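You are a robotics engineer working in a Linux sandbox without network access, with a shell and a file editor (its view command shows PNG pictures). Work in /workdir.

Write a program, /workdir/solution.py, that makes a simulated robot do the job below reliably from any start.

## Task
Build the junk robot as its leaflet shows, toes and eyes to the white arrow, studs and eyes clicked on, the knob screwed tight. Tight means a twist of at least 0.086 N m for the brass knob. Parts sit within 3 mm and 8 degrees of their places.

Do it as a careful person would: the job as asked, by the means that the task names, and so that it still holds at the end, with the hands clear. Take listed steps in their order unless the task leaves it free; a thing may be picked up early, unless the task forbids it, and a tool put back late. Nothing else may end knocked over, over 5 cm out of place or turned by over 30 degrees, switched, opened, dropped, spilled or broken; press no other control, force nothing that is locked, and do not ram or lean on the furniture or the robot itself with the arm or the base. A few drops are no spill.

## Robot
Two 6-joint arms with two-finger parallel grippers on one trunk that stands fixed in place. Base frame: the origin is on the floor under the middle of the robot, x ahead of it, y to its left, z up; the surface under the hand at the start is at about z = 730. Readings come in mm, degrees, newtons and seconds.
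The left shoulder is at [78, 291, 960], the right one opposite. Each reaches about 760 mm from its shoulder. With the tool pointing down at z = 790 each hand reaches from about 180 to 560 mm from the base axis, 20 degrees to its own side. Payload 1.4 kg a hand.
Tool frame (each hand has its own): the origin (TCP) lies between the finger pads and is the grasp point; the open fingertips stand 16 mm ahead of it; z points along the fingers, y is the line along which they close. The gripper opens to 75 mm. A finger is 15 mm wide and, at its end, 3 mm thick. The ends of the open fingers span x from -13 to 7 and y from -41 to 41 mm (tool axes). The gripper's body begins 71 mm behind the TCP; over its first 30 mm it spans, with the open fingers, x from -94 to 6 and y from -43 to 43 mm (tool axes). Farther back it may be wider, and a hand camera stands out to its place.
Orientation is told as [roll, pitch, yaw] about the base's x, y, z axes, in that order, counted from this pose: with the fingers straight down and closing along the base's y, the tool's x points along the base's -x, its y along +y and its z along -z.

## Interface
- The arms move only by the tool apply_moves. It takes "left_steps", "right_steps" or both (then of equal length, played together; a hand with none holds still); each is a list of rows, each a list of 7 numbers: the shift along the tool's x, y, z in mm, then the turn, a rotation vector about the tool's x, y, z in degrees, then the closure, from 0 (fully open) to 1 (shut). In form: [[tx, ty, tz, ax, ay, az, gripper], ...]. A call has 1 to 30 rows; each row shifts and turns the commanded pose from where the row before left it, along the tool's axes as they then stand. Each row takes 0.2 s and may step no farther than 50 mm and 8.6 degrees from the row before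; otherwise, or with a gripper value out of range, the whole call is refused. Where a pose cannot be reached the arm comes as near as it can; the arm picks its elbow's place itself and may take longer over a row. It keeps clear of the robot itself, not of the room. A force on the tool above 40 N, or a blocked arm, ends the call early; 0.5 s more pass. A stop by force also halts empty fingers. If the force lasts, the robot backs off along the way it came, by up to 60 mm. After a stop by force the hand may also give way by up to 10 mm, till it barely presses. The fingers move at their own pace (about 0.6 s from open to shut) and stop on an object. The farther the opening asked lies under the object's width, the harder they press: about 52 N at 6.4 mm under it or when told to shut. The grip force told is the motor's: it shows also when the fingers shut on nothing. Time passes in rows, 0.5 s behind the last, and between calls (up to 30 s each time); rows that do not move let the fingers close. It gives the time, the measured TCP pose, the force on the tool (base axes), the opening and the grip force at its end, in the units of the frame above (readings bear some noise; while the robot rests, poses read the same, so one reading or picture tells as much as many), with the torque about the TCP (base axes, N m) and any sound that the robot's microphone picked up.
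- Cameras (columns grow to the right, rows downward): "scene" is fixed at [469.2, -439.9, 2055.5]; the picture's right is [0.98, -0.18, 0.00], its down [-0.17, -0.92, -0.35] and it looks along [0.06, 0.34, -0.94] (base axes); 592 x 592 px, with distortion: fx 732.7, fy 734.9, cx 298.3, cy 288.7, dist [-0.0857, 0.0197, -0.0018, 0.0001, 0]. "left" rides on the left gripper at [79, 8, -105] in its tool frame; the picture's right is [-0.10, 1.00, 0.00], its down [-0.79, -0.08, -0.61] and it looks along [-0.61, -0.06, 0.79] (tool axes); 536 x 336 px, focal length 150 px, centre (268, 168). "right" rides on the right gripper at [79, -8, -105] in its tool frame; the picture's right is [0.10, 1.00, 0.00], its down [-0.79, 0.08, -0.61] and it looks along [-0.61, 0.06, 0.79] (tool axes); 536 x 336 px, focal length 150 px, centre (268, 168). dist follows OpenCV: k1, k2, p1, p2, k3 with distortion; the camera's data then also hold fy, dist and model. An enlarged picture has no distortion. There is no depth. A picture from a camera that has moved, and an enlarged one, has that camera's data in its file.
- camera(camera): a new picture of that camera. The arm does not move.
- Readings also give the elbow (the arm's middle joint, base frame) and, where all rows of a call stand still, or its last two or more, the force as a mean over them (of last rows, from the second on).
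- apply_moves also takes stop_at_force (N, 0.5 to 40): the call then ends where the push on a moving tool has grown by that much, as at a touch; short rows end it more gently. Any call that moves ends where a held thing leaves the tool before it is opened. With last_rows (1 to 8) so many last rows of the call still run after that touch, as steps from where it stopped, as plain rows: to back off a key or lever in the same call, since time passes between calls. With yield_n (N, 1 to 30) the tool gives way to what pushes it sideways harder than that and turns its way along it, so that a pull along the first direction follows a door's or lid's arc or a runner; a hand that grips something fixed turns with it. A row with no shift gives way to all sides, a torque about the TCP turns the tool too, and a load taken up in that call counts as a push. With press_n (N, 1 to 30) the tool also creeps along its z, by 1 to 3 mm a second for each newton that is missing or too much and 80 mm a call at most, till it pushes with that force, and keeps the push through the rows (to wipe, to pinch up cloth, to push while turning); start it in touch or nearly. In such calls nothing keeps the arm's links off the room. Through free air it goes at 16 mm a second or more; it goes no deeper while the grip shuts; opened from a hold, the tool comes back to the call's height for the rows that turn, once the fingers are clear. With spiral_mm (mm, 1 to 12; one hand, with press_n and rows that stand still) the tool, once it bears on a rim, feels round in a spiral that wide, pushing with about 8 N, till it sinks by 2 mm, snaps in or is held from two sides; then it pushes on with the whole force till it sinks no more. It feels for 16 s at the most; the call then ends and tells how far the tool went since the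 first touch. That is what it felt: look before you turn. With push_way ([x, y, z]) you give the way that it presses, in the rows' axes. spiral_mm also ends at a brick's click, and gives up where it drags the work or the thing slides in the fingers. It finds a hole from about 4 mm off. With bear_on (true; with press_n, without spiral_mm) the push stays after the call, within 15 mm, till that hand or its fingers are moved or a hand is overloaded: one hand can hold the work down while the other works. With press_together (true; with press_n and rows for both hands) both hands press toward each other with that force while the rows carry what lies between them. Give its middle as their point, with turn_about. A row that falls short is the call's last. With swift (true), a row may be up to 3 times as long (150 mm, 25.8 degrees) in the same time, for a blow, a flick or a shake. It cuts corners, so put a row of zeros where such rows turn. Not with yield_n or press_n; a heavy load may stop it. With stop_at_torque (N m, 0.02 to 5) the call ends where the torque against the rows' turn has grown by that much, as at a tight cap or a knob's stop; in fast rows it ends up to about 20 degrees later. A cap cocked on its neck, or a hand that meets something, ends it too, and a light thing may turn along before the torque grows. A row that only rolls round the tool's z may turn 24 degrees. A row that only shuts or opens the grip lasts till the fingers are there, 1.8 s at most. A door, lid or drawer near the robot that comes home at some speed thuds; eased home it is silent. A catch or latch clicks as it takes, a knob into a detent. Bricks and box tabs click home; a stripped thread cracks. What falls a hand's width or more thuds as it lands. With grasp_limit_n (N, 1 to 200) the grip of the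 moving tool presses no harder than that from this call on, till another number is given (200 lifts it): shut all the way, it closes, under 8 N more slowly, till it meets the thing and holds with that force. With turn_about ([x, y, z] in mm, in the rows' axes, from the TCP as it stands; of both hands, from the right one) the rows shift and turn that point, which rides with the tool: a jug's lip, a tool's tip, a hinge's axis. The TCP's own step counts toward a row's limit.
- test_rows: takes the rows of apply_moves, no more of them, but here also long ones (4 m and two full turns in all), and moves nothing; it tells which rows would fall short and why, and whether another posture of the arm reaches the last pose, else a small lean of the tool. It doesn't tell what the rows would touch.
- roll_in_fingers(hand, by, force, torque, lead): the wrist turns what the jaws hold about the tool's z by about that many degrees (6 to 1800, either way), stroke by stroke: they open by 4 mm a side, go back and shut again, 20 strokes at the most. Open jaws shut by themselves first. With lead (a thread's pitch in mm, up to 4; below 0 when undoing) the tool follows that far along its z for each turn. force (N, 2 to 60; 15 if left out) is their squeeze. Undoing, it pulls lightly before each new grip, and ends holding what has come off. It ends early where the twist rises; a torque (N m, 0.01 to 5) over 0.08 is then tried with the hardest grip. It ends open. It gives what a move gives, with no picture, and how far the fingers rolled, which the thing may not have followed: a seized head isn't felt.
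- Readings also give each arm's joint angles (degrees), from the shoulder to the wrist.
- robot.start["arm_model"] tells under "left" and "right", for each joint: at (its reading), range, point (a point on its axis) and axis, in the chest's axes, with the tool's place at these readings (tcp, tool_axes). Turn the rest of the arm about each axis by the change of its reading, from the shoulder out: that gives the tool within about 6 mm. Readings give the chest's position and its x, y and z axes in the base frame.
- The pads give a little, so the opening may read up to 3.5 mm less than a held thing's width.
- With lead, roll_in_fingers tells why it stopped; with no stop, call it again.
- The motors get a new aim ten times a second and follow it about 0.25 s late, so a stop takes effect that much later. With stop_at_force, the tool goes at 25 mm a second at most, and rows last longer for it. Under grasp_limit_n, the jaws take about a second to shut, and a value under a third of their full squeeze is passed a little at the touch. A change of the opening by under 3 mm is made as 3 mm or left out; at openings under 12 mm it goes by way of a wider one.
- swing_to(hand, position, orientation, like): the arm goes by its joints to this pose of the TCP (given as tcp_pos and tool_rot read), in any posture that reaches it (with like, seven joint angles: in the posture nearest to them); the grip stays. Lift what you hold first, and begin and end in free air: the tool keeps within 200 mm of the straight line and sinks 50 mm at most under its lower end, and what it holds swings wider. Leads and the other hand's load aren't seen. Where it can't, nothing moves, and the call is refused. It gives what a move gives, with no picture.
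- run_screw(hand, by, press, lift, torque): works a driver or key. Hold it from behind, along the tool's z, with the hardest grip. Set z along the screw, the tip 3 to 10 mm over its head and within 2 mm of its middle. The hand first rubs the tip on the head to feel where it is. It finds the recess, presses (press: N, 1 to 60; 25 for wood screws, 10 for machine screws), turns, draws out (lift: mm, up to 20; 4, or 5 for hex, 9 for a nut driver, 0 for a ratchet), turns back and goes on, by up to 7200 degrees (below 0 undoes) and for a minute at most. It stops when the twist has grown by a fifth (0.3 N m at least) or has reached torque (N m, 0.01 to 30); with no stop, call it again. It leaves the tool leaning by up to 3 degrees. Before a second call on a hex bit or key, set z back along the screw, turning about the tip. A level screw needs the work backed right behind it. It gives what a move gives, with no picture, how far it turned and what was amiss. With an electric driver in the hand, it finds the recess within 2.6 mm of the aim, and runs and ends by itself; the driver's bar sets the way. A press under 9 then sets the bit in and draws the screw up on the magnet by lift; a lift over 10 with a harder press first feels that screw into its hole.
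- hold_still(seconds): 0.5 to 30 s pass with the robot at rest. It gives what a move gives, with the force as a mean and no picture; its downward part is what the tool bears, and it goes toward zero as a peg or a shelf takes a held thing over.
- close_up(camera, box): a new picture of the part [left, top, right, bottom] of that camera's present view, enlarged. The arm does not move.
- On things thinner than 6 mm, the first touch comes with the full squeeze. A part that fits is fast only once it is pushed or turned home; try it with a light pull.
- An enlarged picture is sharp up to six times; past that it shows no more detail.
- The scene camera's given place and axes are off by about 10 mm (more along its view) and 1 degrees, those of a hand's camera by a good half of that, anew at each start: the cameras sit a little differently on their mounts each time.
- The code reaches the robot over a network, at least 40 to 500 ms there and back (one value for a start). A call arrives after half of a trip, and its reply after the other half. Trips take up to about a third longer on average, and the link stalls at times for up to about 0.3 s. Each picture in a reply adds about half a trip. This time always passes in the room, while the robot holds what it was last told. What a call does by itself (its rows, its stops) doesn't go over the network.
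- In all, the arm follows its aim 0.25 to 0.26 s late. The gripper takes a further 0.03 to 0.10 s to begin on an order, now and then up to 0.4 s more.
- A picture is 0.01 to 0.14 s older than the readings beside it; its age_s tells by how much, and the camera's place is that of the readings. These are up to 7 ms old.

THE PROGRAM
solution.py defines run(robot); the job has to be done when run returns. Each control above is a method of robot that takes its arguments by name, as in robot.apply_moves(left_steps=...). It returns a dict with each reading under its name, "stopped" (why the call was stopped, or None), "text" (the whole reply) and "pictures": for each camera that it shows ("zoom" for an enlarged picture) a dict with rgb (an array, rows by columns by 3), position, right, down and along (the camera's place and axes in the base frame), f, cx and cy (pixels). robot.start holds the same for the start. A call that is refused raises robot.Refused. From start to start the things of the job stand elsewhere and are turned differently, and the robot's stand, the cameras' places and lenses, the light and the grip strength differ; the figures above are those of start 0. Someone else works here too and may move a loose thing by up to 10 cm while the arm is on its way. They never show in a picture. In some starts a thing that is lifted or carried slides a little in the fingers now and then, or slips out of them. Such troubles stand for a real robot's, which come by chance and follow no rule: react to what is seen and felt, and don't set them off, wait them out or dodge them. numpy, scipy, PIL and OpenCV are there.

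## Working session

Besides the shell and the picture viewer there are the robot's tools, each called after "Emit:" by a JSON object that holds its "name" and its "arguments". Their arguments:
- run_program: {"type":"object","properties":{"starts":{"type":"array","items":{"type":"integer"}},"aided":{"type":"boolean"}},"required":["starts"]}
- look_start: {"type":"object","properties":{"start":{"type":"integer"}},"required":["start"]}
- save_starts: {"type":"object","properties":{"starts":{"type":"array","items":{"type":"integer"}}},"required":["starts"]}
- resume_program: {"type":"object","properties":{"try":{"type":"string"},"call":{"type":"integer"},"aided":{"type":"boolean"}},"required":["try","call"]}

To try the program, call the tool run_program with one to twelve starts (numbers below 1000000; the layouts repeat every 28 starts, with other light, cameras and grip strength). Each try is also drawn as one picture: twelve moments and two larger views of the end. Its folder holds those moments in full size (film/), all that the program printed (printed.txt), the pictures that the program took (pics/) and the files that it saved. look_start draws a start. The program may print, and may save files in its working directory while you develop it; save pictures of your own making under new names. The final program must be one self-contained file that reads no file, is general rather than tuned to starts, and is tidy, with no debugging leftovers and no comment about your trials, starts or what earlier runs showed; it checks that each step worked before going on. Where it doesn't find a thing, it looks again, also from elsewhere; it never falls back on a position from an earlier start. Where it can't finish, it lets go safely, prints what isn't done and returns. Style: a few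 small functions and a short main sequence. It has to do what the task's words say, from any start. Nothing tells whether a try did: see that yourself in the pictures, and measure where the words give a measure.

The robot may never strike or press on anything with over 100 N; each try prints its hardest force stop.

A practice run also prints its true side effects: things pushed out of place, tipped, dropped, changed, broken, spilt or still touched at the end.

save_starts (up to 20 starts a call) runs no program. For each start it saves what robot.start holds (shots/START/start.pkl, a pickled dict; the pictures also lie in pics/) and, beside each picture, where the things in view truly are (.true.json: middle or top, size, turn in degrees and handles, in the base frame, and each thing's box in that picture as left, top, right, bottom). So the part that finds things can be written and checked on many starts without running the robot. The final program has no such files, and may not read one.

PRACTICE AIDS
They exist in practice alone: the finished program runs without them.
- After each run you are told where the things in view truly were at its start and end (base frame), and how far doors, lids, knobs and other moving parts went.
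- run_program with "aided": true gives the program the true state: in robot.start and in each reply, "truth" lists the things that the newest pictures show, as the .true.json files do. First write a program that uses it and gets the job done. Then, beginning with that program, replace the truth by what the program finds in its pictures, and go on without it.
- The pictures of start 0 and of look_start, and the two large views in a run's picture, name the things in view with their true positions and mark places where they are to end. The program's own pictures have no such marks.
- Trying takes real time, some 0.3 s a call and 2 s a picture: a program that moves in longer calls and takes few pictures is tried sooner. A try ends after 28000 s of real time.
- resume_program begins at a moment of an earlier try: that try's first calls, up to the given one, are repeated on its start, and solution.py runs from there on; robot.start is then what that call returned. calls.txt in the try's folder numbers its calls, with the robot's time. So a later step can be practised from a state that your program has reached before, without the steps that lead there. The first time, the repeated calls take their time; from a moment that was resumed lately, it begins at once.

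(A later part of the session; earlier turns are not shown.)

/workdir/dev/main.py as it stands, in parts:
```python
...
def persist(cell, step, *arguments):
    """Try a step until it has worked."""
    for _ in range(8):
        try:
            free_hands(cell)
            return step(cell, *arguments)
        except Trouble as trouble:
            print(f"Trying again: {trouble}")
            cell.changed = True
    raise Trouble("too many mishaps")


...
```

Emit:
{"name": "run_program", "arguments": {"starts": [0,1,2,3,4,5,8,9]}}

```text
start 0: the program ran to its end; ended at 2980 s after 1769 calls; force stops 0; side effects: none; picture: runs/029_start0/film.png
truly, at the start (base frame, mm): iron stand middle [527.0, 32.0, 791.0], turned -45.0 degrees; copper shoe middle [354.0, 74.0, 748.0], turned 114.0 degrees; red cotton reel middle [620.0, -73.0, 758.0], turned -46.0 degrees; china bead middle [343.0, -118.0, 737.0], turned -143.0 degrees; copper shoe middle [319.0, -8.0, 748.0], turned -26.0 degrees; red cotton reel middle [400.0, -66.0, 758.0], turned 38.0 degrees; china bead middle [450.0, -124.0, 749.0], turned -87.0 degrees; tea tin middle [414.0, 258.0, 824.0], turned 136.0 degrees; spring arm middle [553.0, -69.0, 748.0], turned 131.0 degrees; spring arm middle [739.0, -52.0, 748.0], turned -161.0 degrees; red cog middle [395.0, 45.0, 748.0], turned 138.0 degrees; collar cog middle [426.0, 122.0, 748.0], turned -45.0 degrees; spice tin middle [660.0, 7.0, 760.0], turned -45.0 degrees; bell dome middle [370.0, 175.0, 753.0], turned -45.0 degrees; blue bead middle [482.0, 124.0, 749.0], turned -31.0 degrees; shoulder stud middle [269.0, 78.0, 748.0], turned -45.0 degrees
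truly, at the end (base frame, mm): iron stand middle [526.0, 35.0, 791.0], turned -48.0 degrees; copper shoe middle [531.0, 14.0, 764.0], turned -47.0 degrees; red cotton reel middle [539.0, 21.0, 786.0], turned -25.0 degrees; china bead middle [513.0, 50.0, 809.0], turned -118.0 degrees; copper shoe middle [505.0, 42.0, 764.0], turned -50.0 degrees; red cotton reel middle [513.0, 50.0, 786.0], turned 49.0 degrees; china bead middle [539.0, 21.0, 809.0], turned -75.0 degrees; tea tin middle [521.0, 31.0, 898.0], turned -50.0 degrees; spring arm middle [554.0, 2.0, 831.0], turned 40.0 degrees; spring arm middle [499.0, 68.0, 831.0], turned -140.0 degrees; red cog middle [504.0, 17.0, 857.0], turned 130.0 degrees; collar cog middle [527.0, 35.0, 892.0], turned -64.0 degrees; spice tin middle [524.0, 33.0, 916.0], turned -46.0 degrees; bell dome middle [527.0, 36.0, 945.0], turned -72.0 degrees; blue bead middle [527.0, 36.0, 963.0], turned -13.0 degrees; shoulder stud middle [545.0, 13.0, 892.0], turned -97.0 degrees
#822 the spring arm has slipped; #998 the left arm falls short; #1360 the blue bead is not between the fingers; #1459 the right arm falls short
done 23 cpu 218 real 5322 MB 288

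start 1: the program ran to its end; ended at 8435 s after 4546 calls; force stops 0; side effects: none; picture: runs/029_start1/film.png
truly, at the start (base frame, mm): iron stand middle [456.0, 103.0, 791.0], turned -45.0 degrees; copper shoe middle [550.0, 166.0, 748.0], turned 138.0 degrees; red cotton reel middle [238.0, 90.0, 758.0], turned 51.0 degrees; china bead middle [478.0, -51.0, 749.0], turned 33.0 degrees; copper shoe middle [327.0, -57.0, 747.0], turned 157.0 degrees; red cotton reel middle [495.0, 208.0, 758.0], turned -95.0 degrees; china bead middle [342.0, 83.0, 749.0], turned 34.0 degrees; tea tin middle [357.0, 313.0, 824.0], turned 129.0 degrees; spring arm middle [633.0, 27.0, 748.0], turned -45.0 degrees; spring arm middle [668.0, -8.0, 748.0], turned -45.0 degrees; red cog middle [262.0, 189.0, 748.0], turned 113.0 degrees; collar cog middle [411.0, 209.0, 748.0], turned 57.0 degrees; spice tin middle [589.0, 77.0, 760.0], turned -45.0 degrees; bell dome middle [299.0, 245.0, 753.0], turned -45.0 degrees; blue bead middle [255.0, 7.0, 740.0], turned 158.0 degrees; shoulder stud middle [384.0, 32.0, 748.0], turned 15.0 degrees
truly, at the end (base frame, mm): iron stand middle [476.0, 81.0, 791.0], turned -57.0 degrees; copper shoe middle [478.0, 59.0, 764.0], turned -56.0 degrees; red cotton reel middle [487.0, 65.0, 786.0], turned 67.0 degrees; china bead middle [487.0, 65.0, 809.0], turned 30.0 degrees; copper shoe middle [456.0, 91.0, 764.0], turned -57.0 degrees; red cotton reel middle [466.0, 97.0, 786.0], turned -122.0 degrees; china bead middle [466.0, 97.0, 809.0], turned 40.0 degrees; tea tin middle [470.0, 78.0, 898.0], turned -57.0 degrees; spring arm middle [318.0, 42.0, 748.0], turned -20.0 degrees; spring arm middle [452.0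, 117.0, 831.0], turned -147.0 degrees; red cog middle [452.0, 66.0, 857.0], turned 123.0 degrees; collar cog middle [476.0, 81.0, 892.0], turned 51.0 degrees; spice tin middle [473.0, 79.0, 916.0], turned -53.0 degrees; bell dome middle [476.0, 82.0, 945.0], turned -79.0 degrees; blue bead middle [254.0, 6.0, 737.0], turned 165.0 degrees; shoulder stud middle [460.0, 106.0, 893.0], turned 51.0 degrees
 GAVE UP eye; #4516 it found no way there; nothing moved; #4518 it found no way there; nothing moved; #4520 it found no way there; nothing moved; #4522 it found no way there; nothing moved; #4524 it found no way there; nothing moved; #4526 it found no way there; nothing moved; #4528 it found no way there; nothing moved; #4530 it found no way there; nothing moved; #4530 GAVE UP blue bead; #4532 it found no way there; nothing moved; #4534 it found no way there; nothing moved; #4536 it found no way there; nothing moved; #4538 it found no way there; nothing moved; #4540 it found no way there; nothing moved; #4542 it found no way there; nothing moved; #4544 it found no way there; nothing moved; #4546 it found no way there; nothing moved; Traceback (most recent call last):
  File "/workdir/dev/main.py", line 2176, in persist
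    raise Trouble("too many mishaps")
main.Trouble: too many mishaps

done 14 cpu 707 real 14885 MB 239

start 2: the program ran to its end; ended at 5532 s after 2729 calls; force stops 0; side effects: none; picture: runs/029_start2/film.png
truly, at the start (base frame, mm): iron stand middle [440.0, 114.0, 791.0], turned -46.0 degrees; copper shoe middle [432.0, -111.0, 748.0], turned 57.0 degrees; red cotton reel middle [327.0, 185.0, 758.0], turned 108.0 degrees; china bead middle [353.0, -54.0, 749.0], turned -89.0 degrees; copper shoe middle [311.0, -20.0, 748.0], turned -83.0 degrees; red cotton reel middle [462.0, -166.0, 758.0], turned 57.0 degrees; china bead middle [354.0, 35.0, 749.0], turned -70.0 degrees; tea tin middle [369.0, 293.0, 824.0], turned -46.0 degrees; spring arm middle [607.0, 14.0, 748.0], turned -45.0 degrees; spring arm middle [629.0, -60.0, 743.0], turned -8.0 degrees; red cog middle [326.0, 72.0, 748.0], turned -139.0 degrees; collar cog middle [452.0, -8.0, 748.0], turned 58.0 degrees; spice tin middle [572.0, 87.0, 760.0], turned -46.0 degrees; bell dome middle [285.0, 260.0, 753.0], turned -46.0 degrees; blue bead middle [259.0, 15.0, 749.0], turned 68.0 degrees; shoulder stud middle [236.0, 175.0, 748.0], turned 104.0 degrees
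truly, at the end (base frame, mm): iron stand middle [442.0, 109.0, 791.0], turned -59.0 degrees; copper shoe middle [443.0, 87.0, 764.0], turned -58.0 degrees; red cotton reel middle [432.0, 126.0, 786.0], turned 102.0 degrees; china bead middle [452.0, 93.0, 809.0], turned -81.0 degrees; copper shoe middle [423.0, 120.0, 764.0], turned -59.0 degrees; red cotton reel middle [452.0, 93.0, 786.0], turned 69.0 degrees; china bead middle [432.0, 126.0, 809.0], turned -71.0 degrees; tea tin middle [436.0, 106.0, 898.0], turned -61.0 degrees; spring arm middle [463.0, 72.0, 831.0], turned 29.0 degrees; red cog middle [417.0, 96.0, 857.0], turned 119.0 degrees; collar cog middle [442.0, 110.0, 892.0], turned 57.0 degrees; spice tin middle [439.0, 111.0, 916.0], turned -114.0 degrees; bell dome middle [442.0, 110.0, 945.0], turned -15.0 degrees; blue bead middle [442.0, 110.0, 963.0], turned 100.0 degrees; shoulder stud middle [456.0, 84.0, 892.0], turned 147.0 degrees; button eye middle [72.0, 202.0, 51.0], turned 133.0 degrees
 the shoulder stud cannot be seated as it is held; #960 the shoulder stud cannot be seated as it is held; #1210 the spring arm is not between the fingers; #1234 the spring arm does not lie as expected; #1265 the spring arm is not between the fingers; #1295 the spring arm is not between the fingers; #1322 the spring arm is not between the fingers; #1354 the spring arm is not between the fingers; #1690 the eye is not on its peg; #1742 no eye is in sight; #1796 no eye is in sight; #1847 no eye is in sight; #1897 no eye is in sight; #1949 no eye is in sight; #2002 no eye is in sight; #2054 no eye is in sight; #2054 GAVE UP eye; #2354 the red cog is not on its peg; #2405 no red cog is in sight; #2457 no red cog is in sight; #2515 no red cog is in sight; #2568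 no red cog is in sight; #2620 no red cog is in sight; #2673 no red cog is in sight; #2725 no red cog is in sight; #2725 GAVE UP red cog
done 18 cpu 616 real 7800 MB 265

start 3: the program ran to its end; ended at 4554 s after 2490 calls; force stops 0; side effects: none; picture: runs/029_start3/film.png
truly, at the start (base frame, mm): iron stand middle [491.0, 138.0, 791.0], turned -45.0 degrees; copper shoe middle [484.0, -109.0, 748.0], turned -10.0 degrees; red cotton reel middle [542.0, 37.0, 758.0], turned 165.0 degrees; china bead middle [401.0, 241.0, 749.0], turned 151.0 degrees; copper shoe middle [361.0, 72.0, 748.0], turned -30.0 degrees; red cotton reel middle [290.0, 65.0, 758.0], turned -160.0 degrees; china bead middle [634.0, -1.0, 749.0], turned -121.0 degrees; tea tin middle [417.0, 315.0, 824.0], turned -45.0 degrees; spring arm middle [596.0, -68.0, 748.0], turned -12.0 degrees; spring arm middle [737.0, 19.0, 744.0], turned -98.0 degrees; red cog middle [284.0, 197.0, 748.0], turned 137.0 degrees; collar cog middle [586.0, 202.0, 748.0], turned 95.0 degrees; spice tin middle [625.0, 113.0, 760.0], turned -45.0 degrees; bell dome middle [334.0, 281.0, 753.0], turned -45.0 degrees; blue bead middle [515.0, 269.0, 749.0], turned -37.0 degrees; shoulder stud middle [233.0, 184.0, 748.0], turned -45.0 degrees
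truly, at the end (base frame, mm): iron stand middle [488.0, 129.0, 791.0], turned -46.0 degrees; copper shoe middle [493.0, 108.0, 764.0], turned -46.0 degrees; red cotton reel middle [501.0, 115.0, 786.0], turned 165.0 degrees; china bead middle [474.0, 143.0, 809.0], turned 145.0 degrees; copper shoe middle [467.0, 136.0, 764.0], turned -48.0 degrees; red cotton reel middle [475.0, 144.0, 786.0], turned -150.0 degrees; tea tin middle [483.0, 125.0, 898.0], turned -47.0 degrees; spring arm middle [458.0, 162.0, 831.0], turned -137.0 degrees; spring arm middle [739.0, 20.0, 744.0], turned -97.0 degrees; red cog middle [467.0, 111.0, 857.0], turned 133.0 degrees; collar cog middle [488.0, 130.0, 892.0], turned 78.0 degrees; spice tin middle [485.0, 128.0, 916.0], turned -56.0 degrees; bell dome middle [488.0, 130.0, 945.0], turned -64.0 degrees; blue bead middle [488.0, 130.0, 963.0], turned -56.0 degrees; shoulder stud middle [507.0, 109.0, 892.0], turned -137.0 degrees; shoulder stud middle [468.0, 151.0, 892.0], turned -35.0 degrees
#646 the shoulder stud cannot be reached on its peg; #676 the shoulder stud cannot be reached on its peg; #706 the shoulder stud cannot be reached on its peg; #728 the shoulder stud cannot be reached on its peg; #842 the shoulder stud is not home; #1127 no spring arm is in sight; #1187 no spring arm is in sight; #1251 no spring arm is in sight; #1312 no spring arm is in sight; #1374 no spring arm is in sight; #1434 no spring arm is in sight; #1500 no spring arm is in sight; #1530 the spring arm does not lie as expected; #1530 GAVE UP spring arm; #2123 no spring arm is in sight; #2181 no spring arm is in sight; #2242 no spring arm is in sight; #2302 no spring arm is in sight; #2365 the spring arm has been moved; #2394 the spring arm does not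 lie as expected; #2424 the spring arm does not lie as expected; #2486 no spring arm is in sight; #2486 GAVE UP spring arm
done 20 cpu 680 real 6584 MB 286

start 4: the program ran to its end; ended at 3951 s after 2488 calls; force stops 1, the hardest at 40 N; side effects: none; picture: runs/029_start4/film.png
truly, at the start (base frame, mm): iron stand middle [437.0, 185.0, 791.0], turned -132.0 degrees; copper shoe middle [416.0, -75.0, 747.0], turned 129.0 degrees; red cotton reel middle [262.0, 177.0, 758.0], turned -144.0 degrees; china bead middle [355.0, 119.0, 749.0], turned 2.0 degrees; copper shoe middle [437.0, -5.0, 748.0], turned 80.0 degrees; red cotton reel middle [294.0, 75.0, 758.0], turned -126.0 degrees; china bead middle [578.0, 39.0, 749.0], turned -60.0 degrees; tea tin middle [382.0, 351.0, 824.0], turned -45.0 degrees; spring arm middle [649.0, 3.0, 744.0], turned -82.0 degrees; spring arm middle [525.0, 94.0, 748.0], turned -130.0 degrees; red cog middle [459.0, 66.0, 748.0], turned -134.0 degrees; collar cog middle [356.0, 264.0, 748.0], turned -45.0 degrees; spice tin middle [589.0, 148.0, 760.0], turned -45.0 degrees; bell dome middle [299.0, 316.0, 753.0], turned -45.0 degrees; blue bead middle [268.0, 243.0, 749.0], turned -134.0 degrees; shoulder stud middle [198.0, 219.0, 748.0], turned -45.0 degrees
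truly, at the end (base frame, mm): iron stand middle [444.0, 193.0, 791.0], turned -113.0 degrees; copper shoe middle [426.0, 180.0, 764.0], turned -113.0 degrees; red cotton reel middle [436.0, 175.0, 786.0], turned -108.0 degrees; china bead middle [452.0, 210.0, 809.0], turned 38.0 degrees; copper shoe middle [442.0, 214.0, 764.0], turned -113.0 degrees; red cotton reel middle [451.0, 210.0, 786.0], turned -74.0 degrees; tea tin middle [451.0, 190.0, 898.0], turned 65.0 degrees; spring arm middle [426.0, 154.0, 831.0], turned -25.0 degrees; spring arm middle [462.0, 232.0, 831.0], turned 155.0 degrees; red cog middle [378.0, 231.0, 748.0], turned 147.0 degrees; collar cog middle [445.0, 193.0, 892.0], turned -3.0 degrees; spice tin middle [441.0, 195.0, 916.0], turned -114.0 degrees; bell dome middle [299.0, 316.0, 753.0], turned -45.0 degrees; blue bead middle [268.0, 243.0, 749.0], turned -134.0 degrees; shoulder stud middle [198.0, 219.0, 748.0], turned -45.0 degrees; shoulder stud middle [526.0, -54.0, 748.0], turned 73.0 degrees
eft arm falls short; #1309 GAVE UP red cog; #1679 the spring arm is not on its peg; #1916 the eye cannot be seated as it is held; #1977 the eye cannot be seated as it is held; #2011 stopped in row 2 (right hand): the force on the tool passed its limit ; #2043 the eye cannot be seated as it is held; #2191 stopped in row 28 (left hand): the arm was blocked (arm near the robot; #2215 the left arm falls short; #2241 the left arm falls short; #2268 the left arm falls short; #2286 the left arm falls short; #2306 the left arm falls short; #2324 the left arm falls short; #2342 the left arm falls short; #2342 GAVE UP eye; #2360 the left arm falls short; #2378 the left arm falls short; #2396 the left arm falls short; #2414 the left arm falls short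; #2432 the left arm falls short; #2450 the left arm falls short; #2468 the left arm falls short; #2486 the left arm falls short; #2486 GAVE UP bell dome
done 12 cpu 479 real 4074 MB 269

start 5: the program ran to its end; ended at 10131 s after 5740 calls; force stops 0; side effects: none; picture: runs/029_start5/film.png
truly, at the start (base frame, mm): iron stand middle [436.0, 101.0, 791.0], turned -5.0 degrees; copper shoe middle [312.0, 159.0, 748.0], turned -158.0 degrees; red cotton reel middle [342.0, 194.0, 758.0], turned 137.0 degrees; china bead middle [324.0, -68.0, 741.0], turned -45.0 degrees; copper shoe middle [368.0, -9.0, 748.0], turned 136.0 degrees; red cotton reel middle [409.0, -40.0, 758.0], turned -137.0 degrees; china bead middle [593.0, -78.0, 749.0], turned 72.0 degrees; tea tin middle [382.0, 280.0, 824.0], turned -45.0 degrees; spring arm middle [544.0, -158.0, 747.0], turned 81.0 degrees; spring arm middle [660.0, 35.0, 748.0], turned 145.0 degrees; red cog middle [242.0, 47.0, 748.0], turned 126.0 degrees; collar cog middle [567.0, -17.0, 748.0], turned 41.0 degrees; spice tin middle [589.0, 77.0, 760.0], turned -45.0 degrees; bell dome middle [299.0, 245.0, 753.0], turned -45.0 degrees; blue bead middle [474.0, -29.0, 749.0], turned 151.0 degrees; shoulder stud middle [247.0, 115.0, 748.0], turned -70.0 degrees
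truly, at the end (base frame, mm): iron stand middle [447.0, 115.0, 791.0], turned -62.0 degrees; copper shoe middle [428.0, 126.0, 764.0], turned -61.0 degrees; red cotton reel middle [438.0, 131.0, 786.0], turned 74.0 degrees; china bead middle [456.0, 98.0, 809.0], turned -29.0 degrees; copper shoe middle [446.0, 93.0, 764.0], turned -62.0 degrees; red cotton reel middle [456.0, 98.0, 786.0], turned -172.0 degrees; china bead middle [438.0, 131.0, 809.0], turned 48.0 degrees; tea tin middle [440.0, 112.0, 898.0], turned -63.0 degrees; spring arm middle [466.0, 77.0, 831.0], turned 27.0 degrees; spring arm middle [427.0, 154.0, 831.0], turned -153.0 degrees; red cog middle [422.0, 102.0, 857.0], turned 117.0 degrees; collar cog middle [446.0, 115.0, 892.0], turned -30.0 degrees; spice tin middle [443.0, 114.0, 916.0], turned -62.0 degrees; bell dome middle [446.0, 115.0, 945.0], turned -49.0 degrees; blue bead middle [447.0, 115.0, 963.0], turned 13.0 degrees; shoulder stud middle [433.0, 141.0, 892.0], turned -76.0 degrees
26 the brass knob does not lie as expected; #1397 no way to take the shoulder stud; #1435 the red cog does not lie as expected; #1492 the red cog does not lie as expected; #1704 no way to take the shoulder stud; #1865 no way to take the shoulder stud; #1865 GAVE UP shoulder stud; #1960 no free way for the left arm; #2512 no way to take the eye; #2727 no way to take the eye; #2991 no way to take the eye; #3238 no way to take the eye; #3475 no way to take the eye; #3730 no way to take the eye; #3961 no way to take the eye; #4223 no way to take the eye; #4223 GAVE UP eye; #4444 the brass knob does not go onto its peg; #4453 the brass knob does not lie as expected; #5468 the brass knob is not home; #5494 the brass knob is not on its peg; #5556 no brass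 knob is in sight; #5617 no brass knob is in sight; #5677 no brass knob is in sight; #5737 no brass knob is in sight; #5737 GAVE UP brass knob
done 16 cpu 794 real 23881 MB 308

start 8: the program did not end by itself; ended at 8597 s after 5136 calls; force stops 0; side effects: figure knob is still touched; picture: runs/029_start8/film.png
truly, at the start (base frame, mm): iron stand middle [456.0, 103.0, 791.0], turned -45.0 degrees; copper shoe middle [596.0, -12.0, 748.0], turned -66.0 degrees; red cotton reel middle [484.0, -17.0, 758.0], turned -71.0 degrees; china bead middle [233.0, 29.0, 741.0], turned -29.0 degrees; copper shoe middle [488.0, -184.0, 748.0], turned 78.0 degrees; red cotton reel middle [363.0, 138.0, 758.0], turned -157.0 degrees; china bead middle [512.0, -54.0, 749.0], turned 154.0 degrees; tea tin middle [382.0, 280.0, 824.0], turned -45.0 degrees; spring arm middle [591.0, -103.0, 748.0], turned 108.0 degrees; spring arm middle [722.0, 8.0, 744.0], turned -124.0 degrees; red cog middle [302.0, 80.0, 748.0], turned 153.0 degrees; collar cog middle [352.0, 212.0, 748.0], turned -76.0 degrees; spice tin middle [589.0, 77.0, 760.0], turned -45.0 degrees; bell dome middle [299.0, 245.0, 753.0], turned -45.0 degrees; blue bead middle [491.0, 199.0, 749.0], turned -60.0 degrees; shoulder stud middle [383.0, 22.0, 748.0], turned 57.0 degrees
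truly, at the end (base frame, mm): iron stand middle [421.0, 55.0, 791.0], turned -137.0 degrees; copper shoe middle [428.0, 77.0, 764.0], turned -143.0 degrees; red cotton reel middle [407.0, 42.0, 786.0], turned 155.0 degrees; china bead middle [407.0, 42.0, 809.0], turned 17.0 degrees; copper shoe middle [406.0, 53.0, 764.0], turned -177.0 degrees; red cotton reel middle [434.0, 68.0, 786.0], turned 105.0 degrees; tea tin middle [415.0, 65.0, 899.0], turned -137.0 degrees; spring arm middle [388.0, 27.0, 834.0], turned -47.0 degrees; spring arm middle [451.0, 86.0, 830.0], turned 133.0 degrees; red cog middle [399.0, 80.0, 857.0], turned -136.0 degrees; collar cog middle [420.0, 60.0, 893.0], turned -103.0 degrees; spice tin middle [417.0, 63.0, 916.0], turned -127.0 degrees; bell dome middle [420.0, 63.0, 945.0], turned -67.0 degrees; blue bead middle [420.0, 65.0, 963.0], turned -110.0 degrees; shoulder stud middle [441.0, 80.0, 892.0], turned 23.0 degrees; shoulder stud middle [399.0, 40.0, 894.0], turned 90.0 degrees

start 9: the program ran to its end; ended at 8569 s after 5501 calls; force stops 0; side effects: none; picture: runs/029_start9/film.png
truly, at the start (base frame, mm): iron stand middle [444.0, 118.0, 791.0], turned -44.0 degrees; copper shoe middle [233.0, 34.0, 745.0], turned -37.0 degrees; red cotton reel middle [392.0, 197.0, 758.0], turned -131.0 degrees; china bead middle [226.0, 135.0, 749.0], turned 162.0 degrees; copper shoe middle [499.0, -132.0, 748.0], turned 91.0 degrees; red cotton reel middle [342.0, -115.0, 743.0], turned 136.0 degrees; china bead middle [298.0, 143.0, 749.0], turned -46.0 degrees; tea tin middle [366.0, 294.0, 824.0], turned -44.0 degrees; spring arm middle [430.0, -45.0, 748.0], turned -21.0 degrees; spring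 arm middle [659.0, 23.0, 748.0], turned 143.0 degrees; red cog middle [508.0, 21.0, 748.0], turned -23.0 degrees; collar cog middle [313.0, 207.0, 748.0], turned -20.0 degrees; spice tin middle [578.0, 95.0, 760.0], turned -44.0 degrees; bell dome middle [284.0, 258.0, 753.0], turned -44.0 degrees; blue bead middle [273.0, 12.0, 749.0], turned -75.0 degrees; shoulder stud middle [264.0, 104.0, 748.0], turned 163.0 degrees
truly, at the end (base frame, mm): iron stand middle [453.0, 124.0, 791.0], turned -42.0 degrees; copper shoe middle [460.0, 103.0, 764.0], turned -42.0 degrees; red cotton reel middle [439.0, 137.0, 786.0], turned -158.0 degrees; china bead middle [467.0, 111.0, 809.0], turned 123.0 degrees; copper shoe middle [432.0, 129.0, 764.0], turned -44.0 degrees; red cotton reel middle [467.0, 111.0, 786.0], turned 127.0 degrees; china bead middle [439.0, 137.0, 809.0], turned -39.0 degrees; tea tin middle [448.0, 120.0, 898.0], turned -43.0 degrees; spring arm middle [308.0, 121.0, 751.0], turned 141.0 degrees; spring arm middle [401.0, 222.0, 748.0], turned -13.0 degrees; red cog middle [427.0, 93.0, 764.0], turned -152.0 degrees; collar cog middle [453.0, 125.0, 892.0], turned 113.0 degrees; spice tin middle [658.0, 79.0, 761.0], turned 29.0 degrees; bell dome middle [308.0, 22.0, 753.0], turned 42.0 degrees; blue bead middle [411.0, 287.0, 749.0], turned 107.0 degrees; shoulder stud middle [432.0, 144.0, 892.0], turned -164.0 degrees
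1 the right arm falls short; #3001 the spring arm does not lie as expected; #3064 the spring arm cannot be seated as it is held; #3110 the spring arm cannot be seated as it is held; #3198 the spring arm does not lie as expected; #3234 the spring arm does not lie as expected; #3649 no way to take the spring arm; #3900 no way to take the spring arm; #4076 no way to take the spring arm; #4241 no way to take the spring arm; #4415 no way to take the spring arm; #4572 no way to take the spring arm; #4748 no way to take the spring arm; #4909 no way to take the spring arm; #4909 GAVE UP spring arm; #5067 the spice tin is not on its peg; #5193 no spice tin is in sight; #5245 no spice tin is in sight; #5298 no spice tin is in sight; #5339 a part lies where no hand can look at it; #5393 no spice tin is in sight; #5445 no spice tin is in sight; #5497 no spice tin is in sight; #5497 GAVE UP spice tin
done 11 cpu 1156 real 14903 MB 293
```

```bash
cd /workdir
df -h . | tail -1; for k in 0 1 2 3 4 5 8 9; do echo "--- $k"; grep -E "==== seat|!!" runs/029_start$k/log.txt | sed -E 's/Trying again: //; s/==== seat ([0-9]+).*/S\1/; s/!! //; s/the //g' | cut -c1-52 | awk '{n=$1; $1=""; if($0==p){c++} else {if(c)printf " x%d",c+1; c=0; if($0~/^ S[0-9]/) printf "%s",$0; else printf " [%s%s]",n,$0}; p=$0} END{print ""}' | cut -c1-1150; done; grep -E "stroke|stop|pinch|SOUND" runs/029_start0/log.txt | cut -c1-170
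```

```text
/dev/vda        252G   11G   71G  14% /
--- 0
 S0 S1 S2 S3 S4 S5 S6 S7 S8 S9 S10 [#822 spring arm has slipped] S11 S12 [#998 left arm falls short] S13 S14 S15 S16 S17 [#1360 blue bead is not between fingers] S18 [#1459 right arm falls short] S9 S10 S11 S13
--- 1
 S0 S1 S2 S3 S4 S5 S6 [#584 left arm falls short] S7 [#941 shoulder stud does not go onto its peg] [#1165 shoulder stud is not on its peg] [#1427 shoulder stud does not go onto its peg] x6 [#2435 GAVE UP shoulder stud] S8 [#2462 shoulder stud does not lie as expected] [#2614 shoulder stud does not go onto its peg] S9 S10 S11 [#3010 spring arm does not go onto its peg] [#3050 spring arm cannot be seated as it is held] [#3058 spring arm does not lie as expected] [#3104 spring arm is not between fingers] x5 [#3212 GAVE UP spring arm] S12 S13 S14 [#3335 left arm falls short] [#3365 eye has slipped] [#3437 spice tin does not lie as expected] S15 [#3633 eye does not lie as expected] [#3658 left arm falls short] [#3828 no way to take eye] x3 [#4202 eye is not between fingers] [#4324 eye does not lie as expected] x2 [#4447 GAVE UP eye] S16 S17 [#4516 it found no way there; nothing moved] x8 [#4530 GAVE UP blue bead] [#4532 it found no way there; nothing moved]
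--- 2
 S0 S1 S2 S3 S4 S5 S6 [#476 shoulder stud has been moved] S7 [#749 shoulder stud cannot be reached on its peg] x6 S8 [#915 shoulder stud cannot be seated as it is held] x2 S9 S10 S11 [#1210 spring arm is not between fingers] [#1234 spring arm does not lie as expected] [#1265 spring arm is not between fingers] x4 S12 S13 S14 S15 [#1690 eye is not on its peg] [#1742 no eye is in sight] x7 [#2054 GAVE UP eye] S16 S17 S18 S9 [#2354 red cog is not on its peg] [#2405 no red cog is in sight] x7 [#2725 GAVE UP red cog]
--- 3
 S0 S1 S2 S3 S4 S5 S6 S7 [#646 shoulder stud cannot be reached on its peg] x4 [#842 shoulder stud is not home] S8 S9 S10 S11 [#1127 no spring arm is in sight] x7 [#1530 spring arm does not lie as expected] [#1530 GAVE UP spring arm] S12 S13 S14 S15 S16 S17 S18 S9 S10 S11 [#2123 no spring arm is in sight] x4 [#2365 spring arm has been moved] [#2394 spring arm does not lie as expected] x2 [#2486 no spring arm is in sight] [#2486 GAVE UP spring arm]
--- 4
 S0 S1 [#251 copper shoe is not between fingers] S2 S3 S4 S5 S6 S7 [#630 left arm falls short] x8 [#758 GAVE UP shoulder stud] S8 [#776 left arm falls short] x8 [#891 GAVE UP shoulder stud] S9 [#977 red cog is not on its peg] x2 [#1096 no red cog is in sight] x4 [#1267 left arm falls short] x2 [#1309 GAVE UP red cog] S10 S11 [#1679 spring arm is not on its peg] S12 S13 S14 [#1916 eye cannot be seated as it is held] x2 [#2011 stopped in row 2 (right hand): force on tool p] [#2043 eye cannot be seated as it is held] S15 [#2191 stopped in row 28 (left hand): arm was blocked] [#2215 left arm falls short] x7 [#2342 GAVE UP eye] S16 [#2360 left arm falls short] x8 [#2486 GAVE UP bell dome]
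--- 5
 S0 S1 S2 S3 S4 S5 S6 S7 [#849 shoulder stud is not home] S8 [#1037 no way to take shoulder stud] [#1199 brass knob does not lie as expected] x2 [#1397 no way to take shoulder stud] [#1435 red cog does not lie as expected] x2 [#1704 no way to take shoulder stud] x2 [#1865 GAVE UP shoulder stud] S9 S10 [#1960 no free way for left arm] S11 S12 S13 S14 S15 [#2512 no way to take eye] x8 [#4223 GAVE UP eye] S16 S17 S18 [#4444 brass knob does not go onto its peg] [#4453 brass knob does not lie as expected] [#5468 brass knob is not home] [#5494 brass knob is not on its peg] [#5556 no brass knob is in sight] x4 [#5737 GAVE UP brass knob]
--- 8
 S0 S1 S2 S3 S4 S5 [#444 china bead has slipped] [#454 china bead does not lie as expected] S6 S7 [#957 shoulder stud does not go onto its peg] [#1197 left arm falls short] [#1543 shoulder stud does not go onto its peg] [#1895 shoulder stud is not on its peg] [#2065 shoulder stud does not go onto its peg] x4 [#2477 GAVE UP shoulder stud] S8 [#2929 shoulder stud does not go onto its peg] S9 S10 [#3152 iron stand does not lie as expected] [#3287 spring arm does not go onto its peg] x2 S11 [#3513 left arm falls short] S12 S13 S14 S15 [#3831 spice tin does not lie as expected] x4 S16 S17 S18 [#5038 brass knob is not home]
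--- 9
 S0 S1 S2 S3 S4 S5 S6 [#502 spice tin does not lie as expected] S7 [#575 it found no way there; nothing moved] S8 [#761 shoulder stud does not go onto its peg] x2 [#1190 shoulder stud is not between fingers] [#1333 shoulder stud has slipped] [#1717 shoulder stud does not go onto its peg] x2 [#2168 shoulder stud cannot be seated as it is held] [#2583 shoulder stud does not go onto its peg] [#2583 GAVE UP shoulder stud] S9 [#2633 stopped in row 2 (left hand): held thing left] [#2657 red cog does not lie as expected] S10 [#2866 spring arm does not go onto its peg] [#2991 right arm falls short] [#3001 spring arm does not lie as expected] [#3064 spring arm cannot be seated as it is held] x2 [#3198 spring arm does not lie as expected] x2 S11 [#3649 no way to take spring arm] x8 [#4909 GAVE UP spring arm] S12 S13 [#5067 spice tin is not on its peg] [#5193 no spice tin is in sight] x3 [#5339 a part lies where no hand can look at it] [#5393 no spice tin is in sight] x3 [#5497 GAVE UP spice tin]
#635 SOUND heard: snap
#707 SOUND heard: snap
#997 SOUND left hand out of reach, approached as far as the arm can: row 2 (row 2: the arm can't take that pose from this posture; short by 10.0 mm and 1.0 degrees)
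#1192 SOUND heard: snap
#1192   pinch left 0.44 45.5
#1274 SOUND heard: snap
#1274   pinch left 0.49 45.6
#1458 SOUND right hand out of reach, approached as far as the arm can: row 1 (row 1: the arm can't take that pose from this posture; short by 4.0 mm and 2.0 degrees)
#1535   stroke 0 -122.22 5.9
#1541   stroke 1 -122.51 5.56
#1547   stroke 2 -122.21 5.21
#1554   stroke 3 -121.96 4.93
#1560   stroke 4 -122.27 4.62
#1570   stroke 5 -123.11 4.21
#1577   stroke 6 -121.99 3.79
#1583   stroke 7 -121.99 3.62
#1592   stroke 8 -122.49 3.2
#1601   stroke 9 -122.31 2.77
#1607   stroke 10 -122.01 2.43
#1614   stroke 11 -121.84 2.15
#1620   stroke 12 -122.16 1.73
#1626   stroke 13 -122.15 1.46
#1632   stroke 14 -121.86 1.1
#1638   stroke 15 -121.85 0.79
#1644   stroke 16 -121.96 0.34
#1650   stroke 17 -121.83 0.23
#1656   stroke 18 -122.31 0.21
#1662   stroke 19 -122.05 0.21
```

```bash
cd /workdir; wc -l dev/src/*.py dev/lab.py; cat solution.py; free -m
```

```text
    97 dev/src/1_geo.py
   128 dev/src/2_shape.py
   105 dev/src/3_parts.py
   179 dev/src/4_vision.py
   265 dev/src/6_arm.py
   232 dev/src/7_cell.py
   235 dev/src/8_find.py
   351 dev/src/9a_plan.py
   276 dev/src/9b_skill.py
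   259 dev/src/9c_seat.py
    54 dev/src/9d_job.py
    89 dev/lab.py
  2270 total
import sys; sys.path.insert(0,'/workdir/dev')
import lab
def run(robot): lab.whole(robot)
               total        used        free      shared  buff/cache   available
Mem:            3984         430        2937          13         912        3554
Swap:              0           0           0
```

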